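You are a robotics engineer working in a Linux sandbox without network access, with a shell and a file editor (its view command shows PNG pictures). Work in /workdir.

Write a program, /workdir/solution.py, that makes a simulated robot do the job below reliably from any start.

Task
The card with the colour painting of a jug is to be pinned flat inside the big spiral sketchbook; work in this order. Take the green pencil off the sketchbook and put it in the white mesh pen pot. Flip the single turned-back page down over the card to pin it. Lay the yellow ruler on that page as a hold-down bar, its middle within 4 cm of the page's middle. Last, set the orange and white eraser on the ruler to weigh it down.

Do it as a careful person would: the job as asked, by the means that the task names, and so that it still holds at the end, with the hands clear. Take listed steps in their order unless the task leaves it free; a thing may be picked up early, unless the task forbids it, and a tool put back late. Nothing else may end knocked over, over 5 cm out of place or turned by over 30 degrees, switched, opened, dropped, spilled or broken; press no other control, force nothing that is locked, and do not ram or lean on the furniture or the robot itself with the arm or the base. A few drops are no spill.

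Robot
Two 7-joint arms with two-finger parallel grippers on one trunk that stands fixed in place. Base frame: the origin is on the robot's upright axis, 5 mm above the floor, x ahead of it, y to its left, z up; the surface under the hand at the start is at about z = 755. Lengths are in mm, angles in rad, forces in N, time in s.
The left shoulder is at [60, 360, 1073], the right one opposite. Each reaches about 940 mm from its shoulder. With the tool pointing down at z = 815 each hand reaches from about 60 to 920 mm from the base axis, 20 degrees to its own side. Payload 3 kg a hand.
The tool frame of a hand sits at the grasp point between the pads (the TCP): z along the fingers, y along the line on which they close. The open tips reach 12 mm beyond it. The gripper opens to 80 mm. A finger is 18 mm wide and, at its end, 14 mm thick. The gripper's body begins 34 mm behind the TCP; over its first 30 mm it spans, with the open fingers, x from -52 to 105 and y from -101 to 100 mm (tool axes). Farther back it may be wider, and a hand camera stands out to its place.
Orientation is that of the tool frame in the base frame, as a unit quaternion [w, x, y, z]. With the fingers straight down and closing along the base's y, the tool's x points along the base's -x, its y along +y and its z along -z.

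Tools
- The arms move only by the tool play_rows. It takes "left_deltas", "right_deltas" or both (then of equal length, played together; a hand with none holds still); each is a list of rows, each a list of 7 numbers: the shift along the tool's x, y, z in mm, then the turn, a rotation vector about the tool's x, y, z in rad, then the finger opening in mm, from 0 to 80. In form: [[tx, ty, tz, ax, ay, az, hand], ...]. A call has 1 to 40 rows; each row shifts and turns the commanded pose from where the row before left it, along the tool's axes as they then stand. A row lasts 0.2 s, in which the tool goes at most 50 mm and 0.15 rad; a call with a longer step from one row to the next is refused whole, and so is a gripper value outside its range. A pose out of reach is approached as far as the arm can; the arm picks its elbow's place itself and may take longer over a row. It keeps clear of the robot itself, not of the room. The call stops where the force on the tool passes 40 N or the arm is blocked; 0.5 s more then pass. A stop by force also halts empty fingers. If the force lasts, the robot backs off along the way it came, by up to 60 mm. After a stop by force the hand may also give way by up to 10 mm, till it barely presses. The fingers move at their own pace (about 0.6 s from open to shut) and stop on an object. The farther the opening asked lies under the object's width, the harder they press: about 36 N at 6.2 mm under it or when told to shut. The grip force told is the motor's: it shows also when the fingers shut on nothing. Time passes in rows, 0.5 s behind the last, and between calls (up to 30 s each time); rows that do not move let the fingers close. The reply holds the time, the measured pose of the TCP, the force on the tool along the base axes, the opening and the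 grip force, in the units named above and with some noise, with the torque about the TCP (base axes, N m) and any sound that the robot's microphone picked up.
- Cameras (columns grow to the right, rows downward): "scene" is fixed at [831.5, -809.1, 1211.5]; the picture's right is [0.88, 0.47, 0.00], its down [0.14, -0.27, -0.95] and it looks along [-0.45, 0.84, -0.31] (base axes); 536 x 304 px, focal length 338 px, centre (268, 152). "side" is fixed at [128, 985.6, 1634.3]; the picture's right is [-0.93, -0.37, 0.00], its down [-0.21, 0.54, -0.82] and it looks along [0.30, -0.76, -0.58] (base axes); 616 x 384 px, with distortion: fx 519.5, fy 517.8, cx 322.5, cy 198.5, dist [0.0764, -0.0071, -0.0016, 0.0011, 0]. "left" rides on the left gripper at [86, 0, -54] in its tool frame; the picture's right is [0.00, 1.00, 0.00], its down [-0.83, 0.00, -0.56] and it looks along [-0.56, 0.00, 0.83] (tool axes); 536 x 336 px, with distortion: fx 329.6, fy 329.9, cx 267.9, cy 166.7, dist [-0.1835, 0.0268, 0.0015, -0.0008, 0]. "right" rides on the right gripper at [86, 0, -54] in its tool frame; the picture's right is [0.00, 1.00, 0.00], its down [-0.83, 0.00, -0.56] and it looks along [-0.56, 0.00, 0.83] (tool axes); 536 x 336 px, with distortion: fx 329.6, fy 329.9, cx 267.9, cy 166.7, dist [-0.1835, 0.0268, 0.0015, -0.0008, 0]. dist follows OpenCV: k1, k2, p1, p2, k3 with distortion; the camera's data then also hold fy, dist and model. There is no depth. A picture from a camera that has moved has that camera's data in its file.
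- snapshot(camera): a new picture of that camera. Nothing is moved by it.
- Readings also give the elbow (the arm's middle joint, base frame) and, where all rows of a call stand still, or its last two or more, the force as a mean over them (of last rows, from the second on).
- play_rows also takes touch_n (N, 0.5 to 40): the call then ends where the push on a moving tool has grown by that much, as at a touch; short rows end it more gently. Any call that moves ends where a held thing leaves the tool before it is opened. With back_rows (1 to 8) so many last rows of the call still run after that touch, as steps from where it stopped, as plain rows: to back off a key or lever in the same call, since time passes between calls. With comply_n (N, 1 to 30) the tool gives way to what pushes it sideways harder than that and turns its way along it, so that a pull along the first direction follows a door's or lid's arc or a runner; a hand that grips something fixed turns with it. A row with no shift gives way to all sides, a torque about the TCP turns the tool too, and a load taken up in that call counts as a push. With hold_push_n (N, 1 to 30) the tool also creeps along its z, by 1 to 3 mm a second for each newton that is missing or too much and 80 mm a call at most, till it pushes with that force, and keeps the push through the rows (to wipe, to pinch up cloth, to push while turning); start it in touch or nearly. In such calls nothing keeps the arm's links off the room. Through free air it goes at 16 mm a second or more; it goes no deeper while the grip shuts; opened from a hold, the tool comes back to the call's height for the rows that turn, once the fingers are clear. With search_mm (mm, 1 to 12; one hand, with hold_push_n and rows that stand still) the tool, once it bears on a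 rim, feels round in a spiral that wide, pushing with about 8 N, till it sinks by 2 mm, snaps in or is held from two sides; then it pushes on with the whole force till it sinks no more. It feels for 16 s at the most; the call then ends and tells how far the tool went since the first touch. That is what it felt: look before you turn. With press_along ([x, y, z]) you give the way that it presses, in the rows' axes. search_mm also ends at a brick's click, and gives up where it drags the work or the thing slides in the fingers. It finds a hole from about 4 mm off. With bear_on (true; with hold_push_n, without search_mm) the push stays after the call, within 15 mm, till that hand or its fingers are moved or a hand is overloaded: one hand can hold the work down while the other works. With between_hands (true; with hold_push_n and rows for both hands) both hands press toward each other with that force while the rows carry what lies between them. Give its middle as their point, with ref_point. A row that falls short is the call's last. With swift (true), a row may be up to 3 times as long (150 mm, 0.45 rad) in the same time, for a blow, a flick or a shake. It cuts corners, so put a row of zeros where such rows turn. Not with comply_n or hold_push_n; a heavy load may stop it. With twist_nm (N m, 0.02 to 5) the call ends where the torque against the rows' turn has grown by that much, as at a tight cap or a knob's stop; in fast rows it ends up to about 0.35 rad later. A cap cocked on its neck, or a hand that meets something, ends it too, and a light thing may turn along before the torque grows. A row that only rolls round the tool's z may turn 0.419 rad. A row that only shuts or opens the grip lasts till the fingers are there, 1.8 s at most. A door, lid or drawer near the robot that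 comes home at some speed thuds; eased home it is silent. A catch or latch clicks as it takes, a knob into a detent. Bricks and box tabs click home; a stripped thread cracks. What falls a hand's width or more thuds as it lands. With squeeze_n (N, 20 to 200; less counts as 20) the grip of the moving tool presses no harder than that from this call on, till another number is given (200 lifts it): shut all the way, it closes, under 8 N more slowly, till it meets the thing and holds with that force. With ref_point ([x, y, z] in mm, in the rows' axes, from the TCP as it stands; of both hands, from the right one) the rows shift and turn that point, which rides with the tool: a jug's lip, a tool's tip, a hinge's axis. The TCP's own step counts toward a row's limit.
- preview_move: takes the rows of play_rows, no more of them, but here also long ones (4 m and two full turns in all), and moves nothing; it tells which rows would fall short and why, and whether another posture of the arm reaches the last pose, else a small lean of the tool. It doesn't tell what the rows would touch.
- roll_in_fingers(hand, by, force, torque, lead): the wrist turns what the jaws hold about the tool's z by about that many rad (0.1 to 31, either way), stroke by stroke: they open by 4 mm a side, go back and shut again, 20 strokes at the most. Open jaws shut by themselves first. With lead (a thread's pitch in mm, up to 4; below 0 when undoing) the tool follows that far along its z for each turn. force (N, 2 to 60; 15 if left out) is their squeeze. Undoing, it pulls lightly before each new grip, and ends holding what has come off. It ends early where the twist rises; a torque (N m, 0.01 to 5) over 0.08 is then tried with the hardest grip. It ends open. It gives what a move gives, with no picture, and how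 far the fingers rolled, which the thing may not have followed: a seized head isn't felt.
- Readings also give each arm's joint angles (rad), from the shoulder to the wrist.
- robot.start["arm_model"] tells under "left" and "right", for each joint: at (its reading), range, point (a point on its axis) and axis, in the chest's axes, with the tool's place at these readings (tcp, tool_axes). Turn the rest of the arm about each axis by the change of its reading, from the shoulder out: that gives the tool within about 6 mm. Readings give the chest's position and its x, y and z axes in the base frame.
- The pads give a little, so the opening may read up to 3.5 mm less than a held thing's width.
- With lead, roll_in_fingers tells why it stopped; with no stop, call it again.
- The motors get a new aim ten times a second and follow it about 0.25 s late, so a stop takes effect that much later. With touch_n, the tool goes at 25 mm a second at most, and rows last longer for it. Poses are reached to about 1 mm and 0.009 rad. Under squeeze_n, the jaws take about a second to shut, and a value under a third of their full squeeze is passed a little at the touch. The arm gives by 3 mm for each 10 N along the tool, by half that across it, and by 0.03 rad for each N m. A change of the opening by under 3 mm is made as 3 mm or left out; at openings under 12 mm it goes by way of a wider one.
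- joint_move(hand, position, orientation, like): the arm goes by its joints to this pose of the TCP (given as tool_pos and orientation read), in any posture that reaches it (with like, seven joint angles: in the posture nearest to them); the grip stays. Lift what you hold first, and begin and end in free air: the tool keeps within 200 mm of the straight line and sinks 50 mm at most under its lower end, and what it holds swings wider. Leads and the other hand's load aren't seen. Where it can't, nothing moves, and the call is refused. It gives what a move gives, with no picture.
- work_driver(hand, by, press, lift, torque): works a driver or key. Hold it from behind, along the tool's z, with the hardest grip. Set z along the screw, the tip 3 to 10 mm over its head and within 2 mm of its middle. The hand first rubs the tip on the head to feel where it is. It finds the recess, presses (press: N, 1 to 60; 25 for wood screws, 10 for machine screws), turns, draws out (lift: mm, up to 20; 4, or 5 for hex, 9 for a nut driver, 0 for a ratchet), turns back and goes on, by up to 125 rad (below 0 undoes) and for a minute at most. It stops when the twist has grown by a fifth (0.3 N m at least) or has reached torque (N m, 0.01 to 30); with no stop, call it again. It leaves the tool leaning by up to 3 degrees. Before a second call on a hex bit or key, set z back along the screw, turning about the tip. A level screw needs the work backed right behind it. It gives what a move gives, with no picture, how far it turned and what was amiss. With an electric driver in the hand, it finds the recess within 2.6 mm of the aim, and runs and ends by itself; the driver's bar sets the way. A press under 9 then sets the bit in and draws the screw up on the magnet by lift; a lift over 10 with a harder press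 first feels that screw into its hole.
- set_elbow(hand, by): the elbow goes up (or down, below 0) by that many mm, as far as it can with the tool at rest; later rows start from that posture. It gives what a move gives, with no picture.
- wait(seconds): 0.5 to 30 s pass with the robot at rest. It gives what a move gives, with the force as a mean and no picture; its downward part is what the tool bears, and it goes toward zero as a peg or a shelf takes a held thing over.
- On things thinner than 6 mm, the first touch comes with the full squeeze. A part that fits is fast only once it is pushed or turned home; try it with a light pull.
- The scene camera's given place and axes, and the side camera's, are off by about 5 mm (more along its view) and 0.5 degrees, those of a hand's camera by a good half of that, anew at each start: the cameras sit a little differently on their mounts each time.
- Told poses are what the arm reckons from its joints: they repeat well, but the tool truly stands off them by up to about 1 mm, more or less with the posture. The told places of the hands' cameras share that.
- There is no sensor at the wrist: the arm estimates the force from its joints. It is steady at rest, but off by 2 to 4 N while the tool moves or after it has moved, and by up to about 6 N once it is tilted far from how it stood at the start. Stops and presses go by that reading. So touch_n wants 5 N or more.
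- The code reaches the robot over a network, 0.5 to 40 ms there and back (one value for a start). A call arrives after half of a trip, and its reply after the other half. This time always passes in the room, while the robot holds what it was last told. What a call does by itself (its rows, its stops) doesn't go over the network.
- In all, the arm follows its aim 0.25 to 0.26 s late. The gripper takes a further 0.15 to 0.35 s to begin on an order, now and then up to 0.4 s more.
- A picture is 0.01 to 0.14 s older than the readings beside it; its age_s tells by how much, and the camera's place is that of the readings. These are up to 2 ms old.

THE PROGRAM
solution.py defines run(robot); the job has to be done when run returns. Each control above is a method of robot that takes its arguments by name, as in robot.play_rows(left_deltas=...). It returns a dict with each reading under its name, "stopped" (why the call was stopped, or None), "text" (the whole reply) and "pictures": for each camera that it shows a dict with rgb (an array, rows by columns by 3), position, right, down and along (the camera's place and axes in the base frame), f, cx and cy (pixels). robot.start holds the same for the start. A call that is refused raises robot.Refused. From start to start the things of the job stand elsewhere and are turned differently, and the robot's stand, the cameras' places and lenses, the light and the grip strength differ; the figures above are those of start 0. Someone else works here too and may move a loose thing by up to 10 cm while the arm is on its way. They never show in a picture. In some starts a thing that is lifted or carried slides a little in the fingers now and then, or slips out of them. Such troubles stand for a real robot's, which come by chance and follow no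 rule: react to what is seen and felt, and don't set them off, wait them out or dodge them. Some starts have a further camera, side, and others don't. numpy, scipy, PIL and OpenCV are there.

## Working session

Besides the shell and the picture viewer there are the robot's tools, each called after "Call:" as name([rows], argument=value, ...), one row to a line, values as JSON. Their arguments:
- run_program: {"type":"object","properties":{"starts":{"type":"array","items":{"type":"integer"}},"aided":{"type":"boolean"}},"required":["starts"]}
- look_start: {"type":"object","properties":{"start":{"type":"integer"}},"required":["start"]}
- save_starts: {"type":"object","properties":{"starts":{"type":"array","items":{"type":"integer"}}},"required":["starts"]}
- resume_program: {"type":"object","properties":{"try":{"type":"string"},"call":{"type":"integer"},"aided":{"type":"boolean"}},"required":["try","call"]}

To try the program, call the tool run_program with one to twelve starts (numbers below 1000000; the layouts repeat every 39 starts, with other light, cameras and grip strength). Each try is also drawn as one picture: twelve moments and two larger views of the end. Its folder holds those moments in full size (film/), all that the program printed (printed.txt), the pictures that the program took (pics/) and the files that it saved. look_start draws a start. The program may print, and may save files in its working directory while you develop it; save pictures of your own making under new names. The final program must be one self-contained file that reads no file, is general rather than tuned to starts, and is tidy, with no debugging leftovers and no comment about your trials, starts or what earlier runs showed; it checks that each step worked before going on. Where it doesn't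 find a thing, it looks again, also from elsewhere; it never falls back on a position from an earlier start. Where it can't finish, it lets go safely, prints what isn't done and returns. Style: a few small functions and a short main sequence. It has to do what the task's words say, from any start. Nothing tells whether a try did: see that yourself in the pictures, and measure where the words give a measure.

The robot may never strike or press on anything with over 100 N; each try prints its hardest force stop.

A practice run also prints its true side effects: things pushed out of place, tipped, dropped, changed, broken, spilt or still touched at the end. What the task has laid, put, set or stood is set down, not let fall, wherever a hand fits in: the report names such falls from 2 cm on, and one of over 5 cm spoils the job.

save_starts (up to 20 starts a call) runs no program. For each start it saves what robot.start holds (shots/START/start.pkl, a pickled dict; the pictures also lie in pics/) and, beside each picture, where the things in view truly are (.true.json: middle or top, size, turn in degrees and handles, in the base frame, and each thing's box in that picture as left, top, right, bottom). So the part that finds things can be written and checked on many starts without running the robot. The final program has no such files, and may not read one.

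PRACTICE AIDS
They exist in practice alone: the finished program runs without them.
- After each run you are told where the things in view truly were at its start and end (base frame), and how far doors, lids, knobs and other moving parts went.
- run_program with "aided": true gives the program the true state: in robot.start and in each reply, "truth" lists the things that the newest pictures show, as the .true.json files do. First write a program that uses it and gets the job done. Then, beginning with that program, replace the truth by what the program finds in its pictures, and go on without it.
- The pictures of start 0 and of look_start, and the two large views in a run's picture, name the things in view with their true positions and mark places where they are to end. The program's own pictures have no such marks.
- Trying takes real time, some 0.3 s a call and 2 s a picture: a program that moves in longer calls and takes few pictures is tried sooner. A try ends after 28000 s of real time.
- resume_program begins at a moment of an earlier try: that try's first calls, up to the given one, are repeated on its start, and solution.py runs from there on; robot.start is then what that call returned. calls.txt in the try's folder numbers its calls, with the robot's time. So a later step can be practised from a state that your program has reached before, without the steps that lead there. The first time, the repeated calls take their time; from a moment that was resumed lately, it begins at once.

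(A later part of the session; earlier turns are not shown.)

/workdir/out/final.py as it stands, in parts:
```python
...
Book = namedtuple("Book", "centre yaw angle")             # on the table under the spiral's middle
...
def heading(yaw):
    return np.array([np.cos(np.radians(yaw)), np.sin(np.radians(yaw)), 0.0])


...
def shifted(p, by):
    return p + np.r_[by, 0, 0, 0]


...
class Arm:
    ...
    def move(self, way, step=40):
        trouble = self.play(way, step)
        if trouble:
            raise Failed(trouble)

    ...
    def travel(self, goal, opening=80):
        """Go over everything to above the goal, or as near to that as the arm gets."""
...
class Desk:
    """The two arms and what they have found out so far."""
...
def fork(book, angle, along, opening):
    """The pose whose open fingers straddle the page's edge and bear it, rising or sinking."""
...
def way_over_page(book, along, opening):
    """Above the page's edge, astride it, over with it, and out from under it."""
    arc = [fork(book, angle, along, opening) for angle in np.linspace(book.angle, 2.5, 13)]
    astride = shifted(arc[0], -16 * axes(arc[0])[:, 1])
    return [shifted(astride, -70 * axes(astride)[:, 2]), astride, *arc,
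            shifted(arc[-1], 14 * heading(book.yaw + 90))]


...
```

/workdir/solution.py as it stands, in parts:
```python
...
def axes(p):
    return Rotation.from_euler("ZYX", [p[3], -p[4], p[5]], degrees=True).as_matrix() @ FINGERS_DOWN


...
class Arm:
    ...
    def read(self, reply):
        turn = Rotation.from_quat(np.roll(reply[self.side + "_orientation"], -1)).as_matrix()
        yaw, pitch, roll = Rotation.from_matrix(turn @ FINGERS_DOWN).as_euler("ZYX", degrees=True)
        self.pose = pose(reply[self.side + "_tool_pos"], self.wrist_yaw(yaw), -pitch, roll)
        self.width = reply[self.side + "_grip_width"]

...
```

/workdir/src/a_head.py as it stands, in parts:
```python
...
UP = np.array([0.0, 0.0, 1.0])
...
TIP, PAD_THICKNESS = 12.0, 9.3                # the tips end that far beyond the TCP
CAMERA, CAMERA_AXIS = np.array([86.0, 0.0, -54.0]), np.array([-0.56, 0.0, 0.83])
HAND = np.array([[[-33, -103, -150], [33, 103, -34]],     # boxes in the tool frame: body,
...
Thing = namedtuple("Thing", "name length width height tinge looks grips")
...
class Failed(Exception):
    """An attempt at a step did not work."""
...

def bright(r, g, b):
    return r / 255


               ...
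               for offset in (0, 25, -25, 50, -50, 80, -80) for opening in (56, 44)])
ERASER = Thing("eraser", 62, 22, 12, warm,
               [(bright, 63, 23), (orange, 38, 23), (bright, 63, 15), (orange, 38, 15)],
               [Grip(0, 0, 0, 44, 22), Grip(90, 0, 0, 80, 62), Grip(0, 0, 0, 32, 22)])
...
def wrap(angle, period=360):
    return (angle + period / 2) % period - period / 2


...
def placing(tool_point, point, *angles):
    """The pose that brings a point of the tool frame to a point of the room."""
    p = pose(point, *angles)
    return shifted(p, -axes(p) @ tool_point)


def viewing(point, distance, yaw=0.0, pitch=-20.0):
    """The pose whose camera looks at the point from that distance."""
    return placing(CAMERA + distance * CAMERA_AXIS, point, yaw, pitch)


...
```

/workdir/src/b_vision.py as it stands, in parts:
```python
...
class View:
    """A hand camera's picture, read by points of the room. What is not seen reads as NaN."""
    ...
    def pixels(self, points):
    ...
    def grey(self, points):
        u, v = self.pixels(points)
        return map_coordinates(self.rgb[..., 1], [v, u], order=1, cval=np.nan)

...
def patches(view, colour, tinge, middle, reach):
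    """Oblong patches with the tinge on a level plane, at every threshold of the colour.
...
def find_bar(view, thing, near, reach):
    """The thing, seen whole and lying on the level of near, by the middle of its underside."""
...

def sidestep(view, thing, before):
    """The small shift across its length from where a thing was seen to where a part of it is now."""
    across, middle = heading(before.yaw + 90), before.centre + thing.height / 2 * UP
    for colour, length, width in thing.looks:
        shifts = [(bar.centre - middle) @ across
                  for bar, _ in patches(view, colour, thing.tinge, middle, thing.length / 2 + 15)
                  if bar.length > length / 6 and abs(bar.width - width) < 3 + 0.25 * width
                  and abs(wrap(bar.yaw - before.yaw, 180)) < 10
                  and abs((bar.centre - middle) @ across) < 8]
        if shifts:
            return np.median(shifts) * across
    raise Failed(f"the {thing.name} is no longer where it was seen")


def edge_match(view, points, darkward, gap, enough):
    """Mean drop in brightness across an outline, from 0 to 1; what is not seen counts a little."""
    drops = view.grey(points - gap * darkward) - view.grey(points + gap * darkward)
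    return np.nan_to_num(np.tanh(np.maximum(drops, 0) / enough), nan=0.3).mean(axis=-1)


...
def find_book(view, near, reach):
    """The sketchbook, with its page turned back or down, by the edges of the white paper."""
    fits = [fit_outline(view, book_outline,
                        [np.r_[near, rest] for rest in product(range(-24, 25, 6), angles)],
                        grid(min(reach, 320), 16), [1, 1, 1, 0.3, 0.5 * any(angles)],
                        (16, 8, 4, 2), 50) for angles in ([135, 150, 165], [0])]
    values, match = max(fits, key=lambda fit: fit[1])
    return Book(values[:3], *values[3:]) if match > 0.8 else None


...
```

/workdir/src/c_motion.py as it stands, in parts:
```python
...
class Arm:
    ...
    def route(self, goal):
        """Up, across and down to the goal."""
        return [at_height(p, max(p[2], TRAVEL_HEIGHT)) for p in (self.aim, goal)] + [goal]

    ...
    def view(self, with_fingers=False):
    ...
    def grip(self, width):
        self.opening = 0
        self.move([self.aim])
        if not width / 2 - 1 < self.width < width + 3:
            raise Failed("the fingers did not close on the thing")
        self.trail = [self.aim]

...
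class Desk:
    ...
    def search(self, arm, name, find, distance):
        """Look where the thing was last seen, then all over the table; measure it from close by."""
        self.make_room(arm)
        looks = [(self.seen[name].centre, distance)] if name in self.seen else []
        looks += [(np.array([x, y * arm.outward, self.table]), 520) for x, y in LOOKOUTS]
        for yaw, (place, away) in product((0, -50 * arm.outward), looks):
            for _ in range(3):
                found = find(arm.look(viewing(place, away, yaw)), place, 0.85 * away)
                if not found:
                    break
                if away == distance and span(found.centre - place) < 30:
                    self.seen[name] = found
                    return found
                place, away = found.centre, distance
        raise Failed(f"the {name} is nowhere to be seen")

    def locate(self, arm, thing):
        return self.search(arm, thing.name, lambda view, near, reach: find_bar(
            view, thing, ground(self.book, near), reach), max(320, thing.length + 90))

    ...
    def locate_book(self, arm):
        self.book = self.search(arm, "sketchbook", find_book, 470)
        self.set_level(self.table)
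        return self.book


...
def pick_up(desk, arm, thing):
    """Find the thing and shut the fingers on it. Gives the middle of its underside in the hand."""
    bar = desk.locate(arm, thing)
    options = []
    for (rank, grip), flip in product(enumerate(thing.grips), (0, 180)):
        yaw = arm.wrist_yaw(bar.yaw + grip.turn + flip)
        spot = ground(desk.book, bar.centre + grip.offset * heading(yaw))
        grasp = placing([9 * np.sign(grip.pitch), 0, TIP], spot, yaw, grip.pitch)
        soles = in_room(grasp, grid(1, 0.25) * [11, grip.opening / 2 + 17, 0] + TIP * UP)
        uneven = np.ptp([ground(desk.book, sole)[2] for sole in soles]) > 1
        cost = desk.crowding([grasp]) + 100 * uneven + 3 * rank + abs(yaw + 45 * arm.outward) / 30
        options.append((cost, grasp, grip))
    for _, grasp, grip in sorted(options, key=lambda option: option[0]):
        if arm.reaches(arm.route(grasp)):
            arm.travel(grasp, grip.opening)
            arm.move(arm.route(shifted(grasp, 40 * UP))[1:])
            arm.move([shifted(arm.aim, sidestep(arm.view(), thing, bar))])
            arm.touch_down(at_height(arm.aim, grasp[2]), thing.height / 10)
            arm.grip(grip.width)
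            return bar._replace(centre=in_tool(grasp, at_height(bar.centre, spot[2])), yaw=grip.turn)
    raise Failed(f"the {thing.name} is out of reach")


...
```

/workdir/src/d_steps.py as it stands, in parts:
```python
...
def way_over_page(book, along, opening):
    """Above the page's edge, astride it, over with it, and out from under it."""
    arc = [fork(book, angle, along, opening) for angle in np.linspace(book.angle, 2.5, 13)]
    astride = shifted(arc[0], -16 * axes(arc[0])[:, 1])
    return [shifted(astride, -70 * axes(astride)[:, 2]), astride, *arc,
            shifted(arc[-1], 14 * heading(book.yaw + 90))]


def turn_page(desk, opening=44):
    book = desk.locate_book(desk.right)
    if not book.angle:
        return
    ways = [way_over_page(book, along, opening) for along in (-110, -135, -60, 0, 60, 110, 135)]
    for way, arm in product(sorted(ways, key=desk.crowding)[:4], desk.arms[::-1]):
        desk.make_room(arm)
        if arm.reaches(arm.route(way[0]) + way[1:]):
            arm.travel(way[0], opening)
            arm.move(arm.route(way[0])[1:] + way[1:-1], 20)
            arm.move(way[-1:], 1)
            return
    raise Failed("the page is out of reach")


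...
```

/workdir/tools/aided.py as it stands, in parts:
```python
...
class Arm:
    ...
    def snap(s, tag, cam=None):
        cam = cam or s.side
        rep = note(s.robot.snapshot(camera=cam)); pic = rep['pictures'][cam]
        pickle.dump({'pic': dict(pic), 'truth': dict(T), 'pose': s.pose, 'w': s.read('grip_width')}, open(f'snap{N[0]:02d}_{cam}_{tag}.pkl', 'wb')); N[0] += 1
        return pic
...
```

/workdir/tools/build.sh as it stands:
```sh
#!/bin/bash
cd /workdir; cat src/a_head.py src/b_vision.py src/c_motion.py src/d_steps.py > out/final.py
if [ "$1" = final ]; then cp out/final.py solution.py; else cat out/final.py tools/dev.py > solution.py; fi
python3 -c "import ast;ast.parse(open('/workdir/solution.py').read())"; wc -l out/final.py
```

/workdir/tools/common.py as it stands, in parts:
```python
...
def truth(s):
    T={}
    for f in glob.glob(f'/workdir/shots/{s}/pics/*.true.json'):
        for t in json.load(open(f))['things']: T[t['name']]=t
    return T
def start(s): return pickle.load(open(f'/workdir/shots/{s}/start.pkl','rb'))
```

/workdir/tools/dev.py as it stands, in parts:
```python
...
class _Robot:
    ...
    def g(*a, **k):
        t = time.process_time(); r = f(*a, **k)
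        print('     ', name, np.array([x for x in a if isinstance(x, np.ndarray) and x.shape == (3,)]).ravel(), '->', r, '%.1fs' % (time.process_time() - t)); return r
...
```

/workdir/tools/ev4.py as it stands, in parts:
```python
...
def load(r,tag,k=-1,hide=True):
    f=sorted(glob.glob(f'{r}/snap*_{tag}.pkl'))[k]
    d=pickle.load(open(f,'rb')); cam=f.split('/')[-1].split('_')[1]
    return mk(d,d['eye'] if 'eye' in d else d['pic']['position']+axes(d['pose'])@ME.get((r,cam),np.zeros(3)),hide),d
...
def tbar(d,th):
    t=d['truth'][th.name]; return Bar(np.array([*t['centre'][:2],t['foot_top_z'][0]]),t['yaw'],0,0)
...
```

View /workdir/out/m.png

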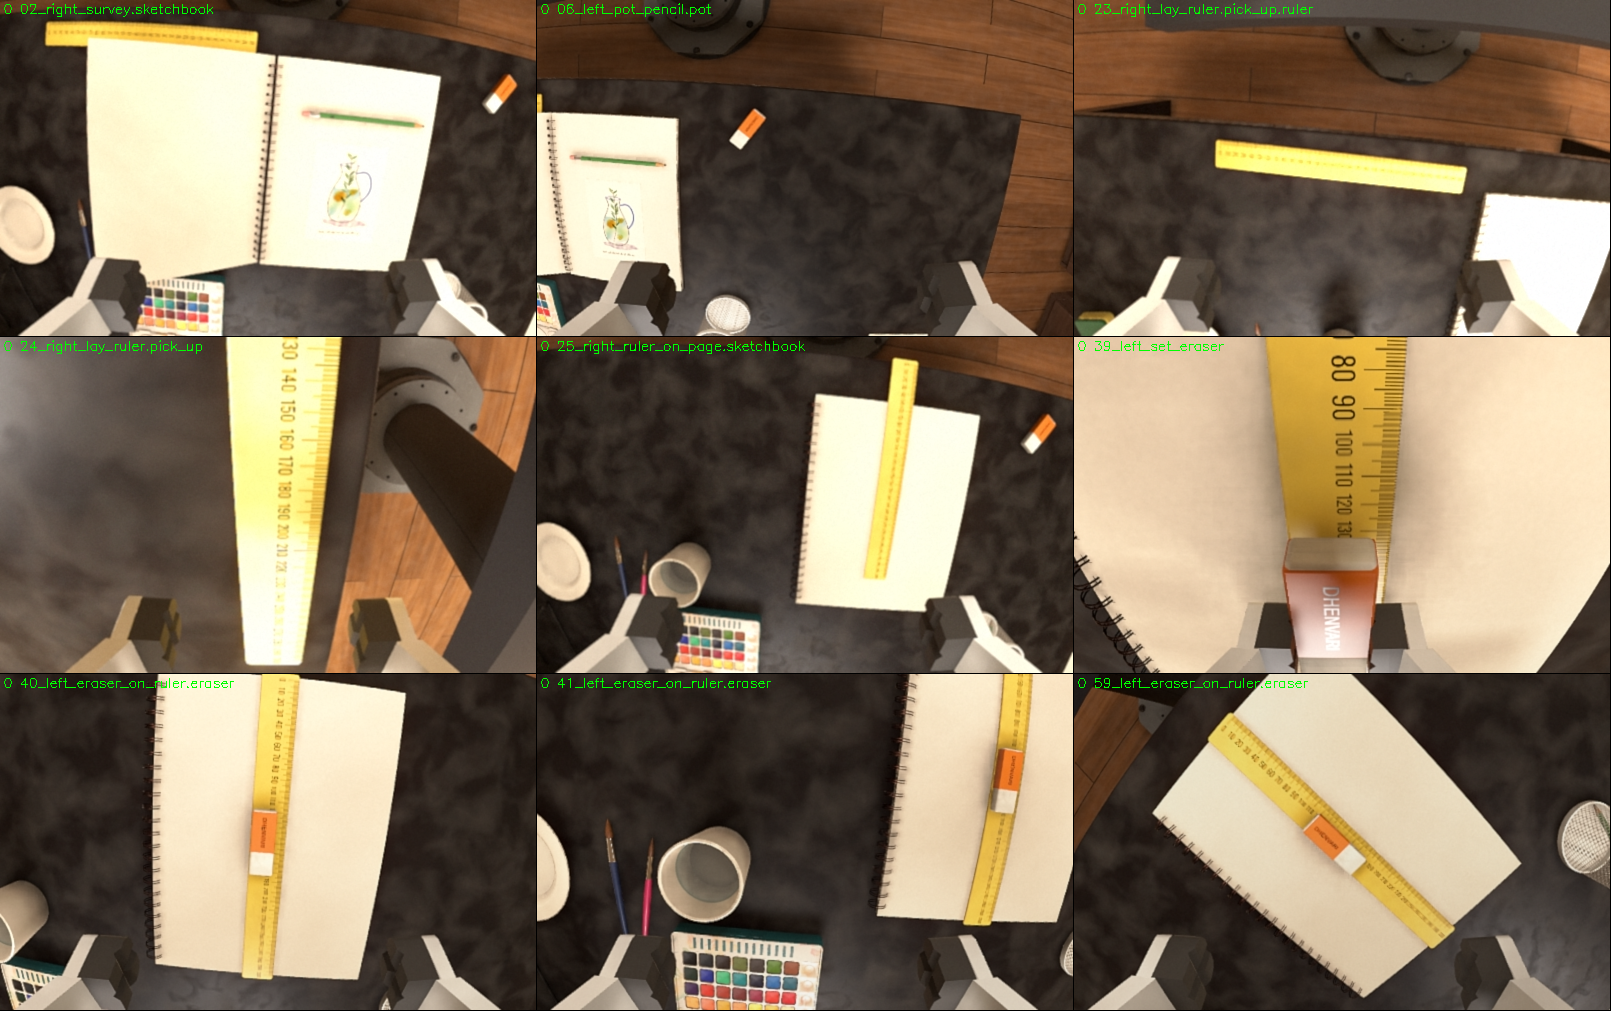

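```bash
cd /workdir && grep -E 'turn_page' runs/007_start0/printed.txt | cut -c1-150 | sed -E 's/ +/ /g'; cat out/final.py > solution.py; cat >> solution.py <<'E'
def run(robot):
    desk = Desk(robot); arm = desk.right
    book = Book(np.array([523.4, -72.5, 754.9]), -4.9, 151.5)
    way = way_over_page(book, -110, 44)
    arm.travel(way[0], 44); arm.move(way[:3], 20)
    def tell(tag):
        r = robot.snapshot(camera='right'); w = robot.wait(seconds=0.5)
        print(tag, [t['now'] for t in r['truth'] if 'page' in t['name']], w['right_force'], np.round(arm.pose - arm.aim, 1)[:3])
    for a in (140, 120, 105, 95, 88, 80, 70, 50, 30, 15, 8, 5, 3.5, 2.5):
        arm.move([fork(book, a, -110, 44)], 15); tell(a)
    for i in range(4):
        arm.move([shifted(arm.aim, 2 * heading(85))], 1); tell('out')
E
```

```text
69 t104.4 l turn_page.sketchbook.park aim [ 340. 640. 1145. 45. 0. 0.] err [-0.7 -0.2 1.2 0. 0.2 -0.3] F [0.9, 1.9, 0.9] w 79.9 q [-0.5 -
70 t108.7 r turn_page.sketchbook aim [ 473.5 -73.9 1128.5 0. -20. 0. ] err [-3.1 0.6 0.1 0.3 0.2 0.3] F [-1.6, 0.1, -0.2] w 80.0 q [0.2
 snap17_right_turn_page.sketchbook
74 t112.9 r turn_page aim [ 404.6 -287.7 985. -4.9 0. 28. ] err [-2.4 -0.2 0.5 0.3 0.3 0.2] F [-0.8, -1.2, 0.2] w 44.0 q [ 0.1 -0.5 -0.1
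76 t123.6 r turn_page aim [431.7 145.1 785.3 -4.9 0. -22. ] err [-2.7 1.4 3.7 0.5 0. 0.1] F [-1.5, -3.2, 9.1] w 43.2 q [ 0.6 0.9 0.4 1.5 
 ! heard thud turn_page 126.9
77 t126.9 r turn_page aim [432.9 159. 785.3 -4.9 0. -22. ] err [-2.9 0.5 0.8 0.3 -0. -0.1] F [0.2, -0.7, 0.1] w 44.0 q [ 0.7 0.9 0.4 1.5 -
```

```bash
cd /workdir && python3 - <<'E'
s=open('solution.py').read()
s=s.replace("8, 5, 3.5, 2.5)","8, 5, 3.8)").replace("2 * heading(85))","2 * axes(arm.aim)[:, 1])").replace("for i in range(4):\n        arm.move([shifted(arm.aim, 2","for i in range(6):\n        arm.move([shifted(arm.aim, 2")
open('solution.py','w').write(s)
E
```

```text
(no output)
```

Call:
resume_program(try="007_start0", call=74, aided=true)

```text
start 0: the program ran to its end; ended at 160 s after 59 calls; force stops 0; side effects: none; picture: runs/008_start0/film.png
truly, at the start (base frame, mm): pencil middle [455.0, 60.0, 772.0], turned 85.0 degrees; pen pot middle [748.0, 224.0, 804.0], turned 3.0 degrees; top sketchbook page middle [516.0, -175.0, 817.0], turned to 151.7 degrees (shut 0.0, open 178.0); ruler middle [341.0, -243.0, 757.0], turned 84.0 degrees; spiral sketchbook middle [534.0, 38.0, 765.0], turned 85.0 degrees; eraser middle [409.0, 278.0, 761.0], turned -40.0 degrees; rinse cup middle [616.0, -244.0, 793.0], turned 85.0 degrees; used olive paint pan middle [732.0, -228.0, 770.0], turned -95.0 degrees; used sepia paint pan middle [731.0, -247.0, 770.0], turned -95.0 degrees; used umber paint pan middle [734.0, -210.0, 770.0], turned -95.0 degrees; used slate paint pan middle [729.0, -265.0, 770.0], turned -95.0 degrees; used sap green paint pan middle [736.0, -191.0, 770.0], turned -95.0 degrees; used black paint pan middle [728.0, -284.0, 770.0],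 turned -95.0 degrees; used sienna paint pan middle [737.0, -173.0, 770.0], turned -95.0 degrees; used turquoise paint pan middle [753.0, -230.0, 770.0], turned -95.0 degrees; used mint green paint pan middle [752.0, -248.0, 770.0], turned -95.0 degrees
truly, at the end (base frame, mm): pencil middle [754.0, 210.0, 830.0], turned 122.0 degrees; pen pot middle [748.0, 224.0, 804.0], turned 3.0 degrees; top sketchbook page middle [534.0, 43.0, 769.0], turned to 0.4 degrees (shut 0.0, open 178.0); ruler middle [341.0, -243.0, 757.0], turned 84.0 degrees; spiral sketchbook middle [534.0, 38.0, 765.0], turned 85.0 degrees; eraser middle [409.0, 278.0, 761.0], turned -40.0 degrees; painted jug card middle [564.0, 41.0, 768.0], turned 85.0 degrees; rinse cup middle [616.0, -244.0, 793.0], turned 85.0 degrees; used sienna paint pan middle [737.0, -173.0, 770.0], turned -95.0 degrees
truly, parts that move: top sketchbook page turns from 0 (shut) to 178 (open) degrees: 151.7 at the start, 0.4 to 151.7 on the way, 0.4 at the end; water mister trigger turns from 0 (shut) to 20 (open) degrees: -0 at the start, -0 to -0 on the way, -0 at the end
140 [141.0] [-0.6, -1.5, -0.6] [ 0.8  0.3 -0.6]
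120 [120.3] [-0.2, -0.6, 0.8] [ 1.1  1.  -0.6]
105 [105.2] [-0.4, -1.5, 0.1] [ 1.3  0.3 -0.9]
95 [98.6] [0.4, -0.1, -0.4] [ 1.2  0.7 -1.3]
88 [94.2] [0.4, -1.1, 0.3] [ 1.4  0.9 -1.5]
80 [89.1] [-0.1, -1.1, 0.1] [ 0.8  0.7 -1.1]
70 [69.7] [-0.8, -0.9, -0.2] [ 0.5  1.  -0.8]
50 [49.4] [-0.3, -0.9, -0.8] [ 1.7  0.6 -1.6]
30 [29.6] [0.3, 0.2, -0.1] [ 0.8  0.3 -1.5]
15 [14.7] [-0.4, -0.7, 0.4] [ 1.2  0.9 -1.2]
8 [8.0] [-0.1, 0.3, 0.0] [ 1.3  0.4 -1.1]
5 [4.9] [-0.1, 2.1, 0.8] [ 1.   0.6 -1.3]
3.8 [4.1] [0.0, 2.2, 3.3] [ 0.8  0.4 -0.4]
out [2.8] [0.5, 0.6, 4.4] [ 1.4  0.4 -0.8]
out [1.7] [0.7, 1.0, 3.9] [ 1.2  0.4 -0.4]
out [0.4] [0.3, 0.7, 3.2] [ 1.1  0.8 -0.4]
out [0.4] [0.3, 1.2, 0.3] [ 0.9  0.2 -1.6]
out [0.4] [-0.8, 1.5, 0.0] [ 1.   1.1 -1.6]
out [0.4] [-0.6, 1.1, 0.0] [ 1.2  1.5 -1.9]
```

```bash
cd /workdir && python3 - <<'E'
def sub(f,a,b):
    s=open(f).read(); assert a in s,(f,a); open(f,'w').write(s.replace(a,b))
A,B,C,D='src/a_head.py','src/b_vision.py','src/c_motion.py','src/d_steps.py'
s=open(B).read(); a=s.index('def sidestep('); b=s.index('def edge_match(')
s=s[:a]+'''def sidestep(view, thing, before, ahead=None):
    """The small shift across its length from where a thing was seen to where a part of it is now.

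    With ahead, the end that points that way must be in its place too.
    """
    across, middle = heading(before.yaw + 90), before.centre + thing.height / 2 * UP
    for colour, length, width in thing.looks:
        bars = [bar for bar, _ in patches(view, colour, thing.tinge, middle, thing.length / 2 + 40)
                if bar.length > length / 6 and abs(bar.width - width) < 3 + 0.25 * width
                and abs(wrap(bar.yaw - before.yaw, 180)) < 10
                and abs((bar.centre - middle) @ across) < 8
                and (ahead is None or abs((bar.centre - middle) @ ahead + (bar.length - length) / 2) < 18)]
        if bars:
            return (min(bars, key=lambda bar: abs(bar.width - width)).centre - middle) @ across * across
    raise Failed(f"the {thing.name} is no longer where it was seen")


'''+s[b:]
open(B,'w').write(s)
sub(D,"np.linspace(book.angle, 2.5, 13)","np.linspace(book.angle, 4, 13)")
sub(D,"shifted(arc[-1], 14 * heading(book.yaw + 90))","shifted(arc[-1], 12 * axes(arc[-1])[:, 1])")
sub(D,"""            arm.move(arm.route(way[0])[1:] + way[1:-1], 20)
""","""            arm.move(arm.route(way[0])[1:] + way[1:-2], 20)
            arm.move(way[-2:-1], 6)
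""")
sub(A,'''    """The pose whose camera looks at the point from that distance."""
    return placing(CAMERA + distance * CAMERA_AXIS, point, yaw, pitch)''','''    """The pose whose camera looks at the point from that distance, past the fingers."""
    return placing(CAMERA + distance * SIGHT, point, yaw, pitch)''')
sub(A,"CAMERA, CAMERA_AXIS = np.array([86.0, 0.0, -54.0]), np.array([-0.56, 0.0, 0.83])","CAMERA, SIGHT = np.array([86.0, 0.0, -54.0]), np.array([-0.5, 0.0, 0.866])")
sub(A,"def viewing(point, distance, yaw=0.0, pitch=-20.0)","def viewing(point, distance, yaw=0.0, pitch=-16.0)")
sub(D,"CAMERA_AXIS","SIGHT")
sub(B,"values, match = max(fits, key=lambda fit: fit[1])\n    return Book(values[:3], *values[3:]) if match > 0.8 else None","values, match = fits[0] if fits[0][1] > fits[1][1] - 0.1 else fits[1]\n    return Book(values[:3], *values[3:]) if match > 0.75 else None")
sub(C,"find_book, 470)","find_book, 520)")
sub(C,"thing.length + 90","thing.length + 120")
sub(C,"place, 0.85 * away)","place, 1.2 * away - 190)")
sub(C,"""            arm.move(arm.route(shifted(grasp, 40 * UP))[1:])
            arm.move([shifted(arm.aim, sidestep(arm.view(), thing, bar))])""","""            arm.move(arm.route(shifted(grasp, max(40, thing.length / 4 - grip.offset / 2) * UP))[1:])
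            arm.move([shifted(arm.aim, sidestep(arm.view(), thing, bar, heading(grasp[3] + grip.turn)))])""")
E
tools/build.sh; cat > tools/ev6.py <<'E'
exec(open('/workdir/tools/ev4.py').read().split("if __name__")[0])
sys.path.insert(0,'/workdir/tools'); from common import truth,start
out=[]
def stat(v,d,tag):
    if 'eraser' not in d['truth']: return
    b=tbar(d,ERASER); pts=b.centre+12*UP+np.outer(np.linspace(-22,22,12),heading(b.yaw)); u,w=v.pixels(pts)
    if not np.isfinite(v.grey(pts)).all(): return
    f=find_bar(v,ERASER,b.centre,80)
    if not f: return
    pts=f.centre+9*UP+np.outer(np.linspace(-26,26,14),heading(f.yaw)); u,w=v.pixels(pts)
    c=v.rgb[w.round().astype(int),u.round().astype(int)]; out.append((round(float(np.mean(c[:,0]-c[:,2]))),tag,c[(c[:,0]-c[:,2]).argmax()]))
for n in range(39):
    s=start(n); p=s['pictures']['left']; stat(View(p,np.array(p['position'])),{'truth':truth(n)},n)
for r in sorted(glob.glob('runs/005_*')):
    for tag in('left_eraser','left_eraserlow','left_erasersurvey'): stat(*load(r,tag),r[9:]+tag[5:])
out.sort(key=lambda x:x[0]); print(len(out),out[:8],out[len(out)//2])
E
python3 tools/ev6.py
```

```text
752 out/final.py
45 [(56, 'start5eraser', array([219., 168., 116.], dtype=float32)), (59, 'start5eraserlow', array([216., 162., 113.], dtype=float32)), (77, 'start20eraserlow', array([232., 157.,  96.], dtype=float32)), (85, 'start4eraserlow', array([245., 153.,  84.], dtype=float32)), (88, 'start13eraser', array([225., 125.,  57.], dtype=float32)), (88, 'start19eraserlow', array([176.,  83.,  27.], dtype=float32)), (88, 'start26eraserlow', array([220., 131.,  67.], dtype=float32)), (92, 34, array([200., 110.,  61.], dtype=float32))] (116, 'start4eraser', array([239., 133.,  53.], dtype=float32))
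```

```bash
cd /workdir && cat > tools/sub.py <<'E'
def sub(f,a,b):
    s=open(f).read(); assert a in s,(f,a); open(f,'w').write(s.replace(a,b))
def between(f,a,b,new):
    s=open(f).read(); i=s.index(a); j=s.index(b,i) if b else len(s); open(f,'w').write(s[:i]+new+s[j:])
A,B,C,D=('/workdir/src/'+n for n in('a_head.py','b_vision.py','c_motion.py','d_steps.py'))
E
PYTHONPATH=tools python3 - <<'E'
from sub import *
sub(A,'''def bright(r''','''def very_warm(r, g, b):
    return np.float32(r - b > 80)


def bright(r''')
sub(A,'Thing("eraser", 62, 22, 12, warm,','Thing("eraser", 62, 22, 12, very_warm,')
E
tools/build.sh
```

```text
756 out/final.py
```

Call:
run_program(starts=[1,4,20,37,14,18])

```text
start 1: the program ran to its end; ended at 522 s after 351 calls; force stops 0; side effects: none; picture: runs/009_start1/film.png
truly, at the start (base frame, mm): pencil middle [406.0, 147.0, 776.0], turned 96.0 degrees; pen pot middle [474.0, 563.0, 809.0], turned 64.0 degrees; top sketchbook page middle [511.0, -72.0, 822.0], turned to 151.7 degrees (shut 0.0, open 178.0); ruler middle [401.0, -274.0, 761.0], turned -35.0 degrees; spiral sketchbook middle [487.0, 140.0, 769.0], turned 96.0 degrees; eraser middle [322.0, 489.0, 766.0], turned 78.0 degrees; rinse cup middle [623.0, -120.0, 798.0], turned 96.0 degrees; used umber paint pan middle [732.0, -63.0, 775.0], turned -84.0 degrees; used olive paint pan middle [734.0, -82.0, 775.0], turned -84.0 degrees; used sap green paint pan middle [730.0, -45.0, 775.0], turned -84.0 degrees; used sepia paint pan middle [736.0, -100.0, 775.0], turned -84.0 degrees; used sienna paint pan middle [727.0, -26.0, 775.0], turned -84.0 degrees; used slate paint pan middle [738.0, -119.0, 775.0], turned -84.0 degrees; used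 black paint pan middle [740.0, -137.0, 775.0], turned -84.0 degrees; used indigo paint pan middle [752.0, -61.0, 775.0], turned -84.0 degrees; used turquoise paint pan middle [754.0, -79.0, 775.0], turned -84.0 degrees
truly, at the end (base frame, mm): pencil middle [491.0, 553.0, 836.0], turned 4.0 degrees; pen pot middle [475.0, 551.0, 809.0], turned 66.0 degrees; top sketchbook page middle [487.0, 148.0, 773.0], turned to 0.4 degrees (shut 0.0, open 178.0); ruler middle [400.0, -24.0, 761.0], turned -11.0 degrees; spiral sketchbook middle [488.0, 143.0, 769.0], turned 96.0 degrees; eraser middle [322.0, 489.0, 766.0], turned 78.0 degrees
truly, parts that move: top sketchbook page turns from 0 (shut) to 178 (open) degrees: 151.7 at the start, 0.4 to 151.7 on the way, 0.4 at the end

start 4: the program ran to its end; ended at 264 s after 179 calls; force stops 0; side effects: none; picture: runs/009_start4/film.png
truly, at the start (base frame, mm): pencil middle [507.0, 82.0, 785.0], turned 91.0 degrees; pen pot middle [890.0, 319.0, 818.0], turned -73.0 degrees; top sketchbook page middle [591.0, -146.0, 831.0], turned to 151.7 degrees (shut 0.0, open 178.0); ruler middle [522.0, -446.0, 771.0], turned -47.0 degrees; spiral sketchbook middle [587.0, 68.0, 779.0], turned 91.0 degrees; eraser middle [552.0, 311.0, 775.0], turned 36.0 degrees; rinse cup middle [697.0, -205.0, 807.0], turned 91.0 degrees; painted jug card middle [617.0, 74.0, 782.0], turned 91.0 degrees
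truly, at the end (base frame, mm): pencil middle [902.0, 308.0, 845.0], turned -29.0 degrees; pen pot middle [889.0, 319.0, 818.0], turned -73.0 degrees; top sketchbook page middle [587.0, 73.0, 783.0], turned to 0.4 degrees (shut 0.0, open 178.0); ruler middle [591.0, 81.0, 784.0], turned -179.0 degrees; spiral sketchbook middle [587.0, 68.0, 779.0], turned 91.0 degrees; eraser middle [591.0, 81.0, 792.0], turned 0.0 degrees
truly, parts that move: top sketchbook page turns from 0 (shut) to 178 (open) degrees: 151.7 at the start, 0.4 to 151.7 on the way, 0.4 at the end; water mister trigger turns from 0 (shut) to 20 (open) degrees: -0 at the start, -0 to -0 on the way, -0 at the end

start 20: the program ran to its end; ended at 276 s after 182 calls; force stops 0; side effects: none; picture: runs/009_start20/film.png
truly, at the start (base frame, mm): pencil middle [432.0, 111.0, 783.0], turned 91.0 degrees; pen pot middle [577.0, 427.0, 815.0], turned -3.0 degrees; top sketchbook page middle [516.0, -117.0, 828.0], turned to 151.7 degrees (shut 0.0, open 178.0); ruler middle [446.0, -349.0, 768.0], turned 86.0 degrees; spiral sketchbook middle [512.0, 97.0, 776.0], turned 91.0 degrees; eraser middle [540.0, 537.0, 772.0], turned -146.0 degrees; rinse cup middle [622.0, -175.0, 804.0], turned 91.0 degrees; used sap green paint pan middle [736.0, -110.0, 781.0], turned -89.0 degrees; used umber paint pan middle [736.0, -129.0, 781.0], turned -89.0 degrees; used sienna paint pan middle [735.0, -92.0, 781.0], turned -89.0 degrees; used olive paint pan middle [736.0, -148.0, 781.0], turned -89.0 degrees; used sepia paint pan middle [737.0, -166.0, 781.0], turned -89.0 degrees
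truly, at the end (base frame, mm): pencil middle [586.0, 415.0, 841.0], turned 135.0 degrees; pen pot middle [577.0, 427.0, 815.0], turned -3.0 degrees; top sketchbook page middle [512.0, 103.0, 780.0], turned to 0.4 degrees (shut 0.0, open 178.0); ruler middle [509.0, 101.0, 781.0], turned 0.0 degrees; spiral sketchbook middle [512.0, 97.0, 776.0], turned 91.0 degrees; eraser middle [510.0, 96.0, 789.0], turned 0.0 degrees; black drawing pen middle [550.0, -727.0, 772.0], turned 91.0 degrees
truly, parts that move: top sketchbook page turns from 0 (shut) to 178 (open) degrees: 151.7 at the start, 0.4 to 151.7 on the way, 0.4 at the end

start 37: the program ran to its end; ended at 282 s after 186 calls; force stops 0; side effects: none; picture: runs/009_start37/film.png
truly, at the start (base frame, mm): pencil middle [422.0, 78.0, 774.0], turned 91.0 degrees; pen pot middle [432.0, 346.0, 807.0], turned 130.0 degrees; top sketchbook page middle [508.0, -150.0, 820.0], turned to 151.7 degrees (shut 0.0, open 178.0); ruler middle [466.0, -458.0, 759.0], turned 101.0 degrees; spiral sketchbook middle [503.0, 64.0, 768.0], turned 91.0 degrees; eraser middle [507.0, 487.0, 764.0], turned -121.0 degrees; rinse cup middle [614.0, -208.0, 796.0], turned 91.0 degrees
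truly, at the end (base frame, mm): pencil middle [435.0, 331.0, 833.0], turned 98.0 degrees; pen pot middle [432.0, 346.0, 807.0], turned 130.0 degrees; top sketchbook page middle [503.0, 69.0, 772.0], turned to 0.4 degrees (shut 0.0, open 178.0); ruler middle [501.0, 69.0, 773.0], turned 1.0 degrees; spiral sketchbook middle [503.0, 64.0, 768.0], turned 91.0 degrees; eraser middle [499.0, 68.0, 780.0], turned -179.0 degrees; black drawing pen middle [545.0, -760.0, 763.0], turned 91.0 degrees
truly, parts that move: top sketchbook page turns from 0 (shut) to 178 (open) degrees: 151.7 at the start, 0.4 to 151.7 on the way, 0.4 at the end

start 14: the program ran to its end; ended at 683 s after 484 calls; force stops 0; side effects: none; picture: runs/009_start14/film.png
truly, at the start (base frame, mm): pencil middle [459.0, 132.0, 781.0], turned 91.0 degrees; pen pot middle [529.0, 405.0, 814.0], turned 84.0 degrees; top sketchbook page middle [543.0, -96.0, 827.0], turned to 151.7 degrees (shut 0.0, open 178.0); ruler middle [509.0, -395.0, 766.0], turned 88.0 degrees; spiral sketchbook middle [539.0, 118.0, 774.0], turned 91.0 degrees; eraser middle [539.0, 512.0, 770.0], turned -100.0 degrees; rinse cup middle [649.0, -154.0, 802.0], turned 91.0 degrees
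truly, at the end (base frame, mm): pencil middle [554.0, 379.0, 850.0], turned -39.0 degrees; pen pot middle [524.0, 411.0, 814.0], turned 85.0 degrees; top sketchbook page middle [543.0, -96.0, 827.0], turned to 151.7 degrees (shut 0.0, open 178.0); ruler middle [509.0, -395.0, 766.0], turned 88.0 degrees; spiral sketchbook middle [539.0, 118.0, 774.0], turned 91.0 degrees; eraser middle [539.0, 512.0, 770.0], turned -100.0 degrees; black drawing pen middle [578.0, -706.0, 770.0], turned 91.0 degrees
truly, parts that move: top sketchbook page turns from 0 (shut) to 178 (open) degrees: 151.7 at the start, 151.7 to 151.7 on the way, 151.7 at the end

start 18: the program ran to its end; ended at 393 s after 255 calls; force stops 0; side effects: none; picture: runs/009_start18/film.png
truly, at the start (base frame, mm): pencil middle [422.0, 94.0, 774.0], turned 86.0 degrees; pen pot middle [466.0, 461.0, 807.0], turned -152.0 degrees; top sketchbook page middle [485.0, -141.0, 820.0], turned to 151.7 degrees (shut 0.0, open 178.0); ruler middle [320.0, -364.0, 759.0], turned -63.0 degrees; spiral sketchbook middle [501.0, 73.0, 767.0], turned 86.0 degrees; eraser middle [590.0, 465.0, 764.0], turned -25.0 degrees; rinse cup middle [586.0, -208.0, 796.0], turned 86.0 degrees; used sienna paint pan middle [706.0, -135.0, 773.0], turned -94.0 degrees; used sap green paint pan middle [705.0, -154.0, 773.0], turned -94.0 degrees; used umber paint pan middle [703.0, -172.0, 773.0], turned -94.0 degrees; used teal paint pan middle [727.0, -137.0, 773.0], turned -94.0 degrees; used sky blue paint pan middle [725.0, -155.0, 773.0], turned -94.0 degrees; used olive paint pan middle [702.0, -191.0, 773.0], turned -94.0 degrees; used indigo paint pan middle [724.0, -174.0, 773.0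], turned -94.0 degrees; used sepia paint pan middle [701.0, -209.0, 773.0], turned -94.0 degrees; used turquoise paint pan middle [723.0, -192.0, 773.0], turned -94.0 degrees
truly, at the end (base frame, mm): pencil middle [474.0, 447.0, 833.0], turned 132.0 degrees; pen pot middle [466.0, 461.0, 807.0], turned -152.0 degrees; top sketchbook page middle [501.0, 78.0, 771.0], turned to 0.4 degrees (shut 0.0, open 178.0); ruler middle [320.0, -364.0, 759.0], turned -63.0 degrees; spiral sketchbook middle [501.0, 73.0, 767.0], turned 86.0 degrees; eraser middle [590.0, 465.0, 764.0], turned -25.0 degrees; black drawing pen middle [464.0, -751.0, 763.0], turned 86.0 degrees; black pen cap middle [518.0, -754.0, 764.0], turned 86.0 degrees
truly, parts that move: top sketchbook page turns from 0 (shut) to 178 (open) degrees: 151.7 at the start, 0.4 to 151.7 on the way, 0.4 at the end; travel journal cover turns from 0 (shut) to 174 (open) degrees: 135 at the start, 135 to 135 on the way, 135 at the end; new paint box lid turns from 0 (shut) to 185 (open) degrees: 112.6 at the start, 112.6 to 112.6 on the way, 112.6 at the end
```

```bash
cd /workdir && cat > tools/log.py <<'E'
import sys,re,itertools
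for r in sys.argv[1:]:
    print('==',r); ev=[]
    for l in open(f'/workdir/runs/{r}/printed.txt'):
        l=l.rstrip()
        if l.startswith('   snap'):
            m=re.match(r'\s+snap(\d+)_\w+?_(.*)',l); ev.append(('s',m[2],m[1]))
        elif '  ! ' in l or re.match('[a-zA-Z]',l):
            l=re.sub(r' F \[.*el \d+','',l); l=re.sub(r' +',' ',l).replace('out of reach, approached as far as the arm can','OOR').replace('; the commanded pose is now the measured one','')
            l=re.sub(r'(\d)\.\d?(?=[ \]])',r'\1',l); ev.append(('e',l[:190],0))
    seen={}; last=None; n=0
    for k,t,i in ev:
        if k=='s': last=i; n+=1; continue
        key=re.sub(r'[-\d. \[\]]+','',t); seen[key]=seen.get(key,0)+1
        if seen[key]<=2: print(f' [{last}]',t)
    print('  looks:',' '.join(f"{k.split('.')[0][:9]}.{k.split('.')[-1][:6]}@{g[0][2]}x{len(g)}" for k,g in ((k,list(g)) for k,g in itertools.groupby([e for e in ev if e[0]=='s'],lambda e:e[1])) if len(g)>3)[:200],'total',n,'repeats',[(k[:30],v) for k,v in seen.items() if v>2])
E
python3 tools/log.py 009_start{1,4,20,37,14,18}
```

```text
== 009_start1
 [11]  ! heard thud pot_pencil 64.7
 [11] 49 t64 l pot_pencil aim [ 512 544 1021 -23 50 0 ] err [ -56 -254 -8 -33 -39 0] ! stopped in row 9 (left hand): the held thing left the tool
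 [11] pot_pencil: stopped in row 9 (left hand): the held thing left the tool
 [30] lay_ruler: nothing was felt under the hand
 [30] 141 t217 r let_go aim [ 397 -272 772 -35 0 0 ] err [ -8 240 48 24 -0 -0] ! stopped in row 33 (right hand): the held thing left the tool
 [36] lay_ruler: nothing was felt under the hand
 [78] Not done: lay the ruler on the page; set the eraser on the ruler
  looks:  total 79 repeats [('lay_ruler:nothingwasfeltundert', 10)]
== 009_start4
 [08] 30 t46 l pot_pencil.pot aim [ 859 317 1079 0 -16 0 ] err [-117 24 68 0 0 0] ! left hand OOR: row 3 (row 3: the arm is stretched; short by 20 mm and 0 rad)
 [12] pot_pencil: the pencil is no longer where it was seen
 [12] 45 t66 l pencil_in_pot.pot aim [ 860 317 1079 0 -16 0 ] err [-96 -79 -25 -23 -1 -0] ! left hand OOR: row 11 (row 11: the arm is stretched; short by 26 mm and 0.087 rad)
 [14] 50 t69 l pot_pencil.pot aim [ 858 317 1079 0 -16 0 ] err [-94 -78 -24 -23 -1 -0] ! left hand OOR: row 1 (row 1: the arm is stretched; short by 31 mm and 0.105 rad)
 [20] 83 t119 l pencil_in_pot.pot aim [ 858 318 1079 0 -16 0 ] err [ 3 3 -30 -9 21 -0 ] ! left hand OOR: row 10 (row 10: the arm is stretched; short by 4 mm and 0.052 rad)
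 [23]  ! heard thud turn_page 148.6
 [33] 143 t220 l set_eraser.pot aim [ 859 318 1081 0 -16 0 ] err [-104 -80 13 -0 0 0] ! left hand OOR: row 7 (row 7: the arm is stretched; short by 14 mm and 0 rad)
 [40] Done.
  looks: pot_penci.pot@06x4 total 41 repeats []
== 009_start20
 [22] lay_ruler: the fingers did not close on the thing
 [38] Done.
  looks:  total 39 repeats []
== 009_start37
 [29] 138 t213 l set_eraser.carry aim [ 498 68 805 -179 0 0 ] err [ 66 249 -0 0 -0 -0] ! stopped in row 11 (left hand): the held thing left the tool
 [29] set_eraser: stopped in row 11 (left hand): the held thing left the tool
 [39] Done.
  looks:  total 40 repeats []
== 009_start14
 [10]  ! heard thud pot_pencil 66.5
 [10] 46 t66 l pot_pencil aim [ 558 376 1026 -43 50 0 ] err [-28 -82 1 -12 -19 0] ! stopped in row 14 (left hand): the held thing left the tool
 [10] pot_pencil: stopped in row 14 (left hand): the held thing left the tool
 [25] 106 t146 l pot_pencil.pick_up.pencil aim [ 662 0 1193 0 -16 0 ] err [ 2 79 -1 0 -0 -0] ! left hand OOR: row 8 (row 8: the arm is stretched; short by 8 mm and 0 rad)
 [27] 112 t159 l pot_pencil.pick_up.pencil aim [ 412 -250 1193 0 -16 0 ] err [-1 11 0 0 -0 -0] ! left hand OOR: row 23 (row 23: the arm is stretched; short by 12 mm and 0 rad)
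 [35] pot_pencil: the pencil is nowhere to be seen
 [52] pot_pencil: the pencil is nowhere to be seen
 [156] Not done: put the pencil in the pen pot; turn the page down over the card; lay the ruler on the page; set the eraser on the ruler
  looks: pot_penci.pencil@22x14 pot_penci.pencil@39x14 pot_penci.pencil@56x14 pot_penci.pencil@73x14 pot_penci.pencil@90x14 pot_penci.pencil@107x14 pot_penci.pencil@124x14 pot_penci.pencil@141x14 total 157 repeats [('tlpot_pencilpick_uppencilaimer', 32), ('pot_pencil:thepencilisnowheret', 8)]
== 009_start18
 [15]  ! heard thud turn_page 121.5
 [22] 92 t145 r lay_ruler.pick_up.ruler aim [ 662 0 1186 0 -16 0 ] err [ -2 -58 0 0 0 0] ! right hand OOR: row 9 (row 9: the arm is stretched; short by 23 mm and 0 rad)
 [25] 103 t163 r lay_ruler.pick_up aim [ 319 -365 847 117 0 0 ] err [-0 -0 87 0 0 0] ! right hand OOR: row 3 (row 3: the arm would meet the robot's body; short by 17 mm and 0 rad)
 [25] lay_ruler: out of reach
 [29] 119 t186 r lay_ruler.pick_up aim [ 319 -365 847 117 0 0 ] err [ -0 1 104 0 -0 -0 ] ! right hand OOR: row 3 (row 3: the arm would meet the robot's body; short by 34 mm and 0 rad)
 [29] lay_ruler: out of reach
 [63] Not done: lay the ruler on the page; set the eraser on the ruler
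  looks: lay_ruler.ruler@20x6 total 64 repeats [('trlay_rulerpick_upaimerr!right', 10), ('lay_ruler:outofreach', 10)]
```

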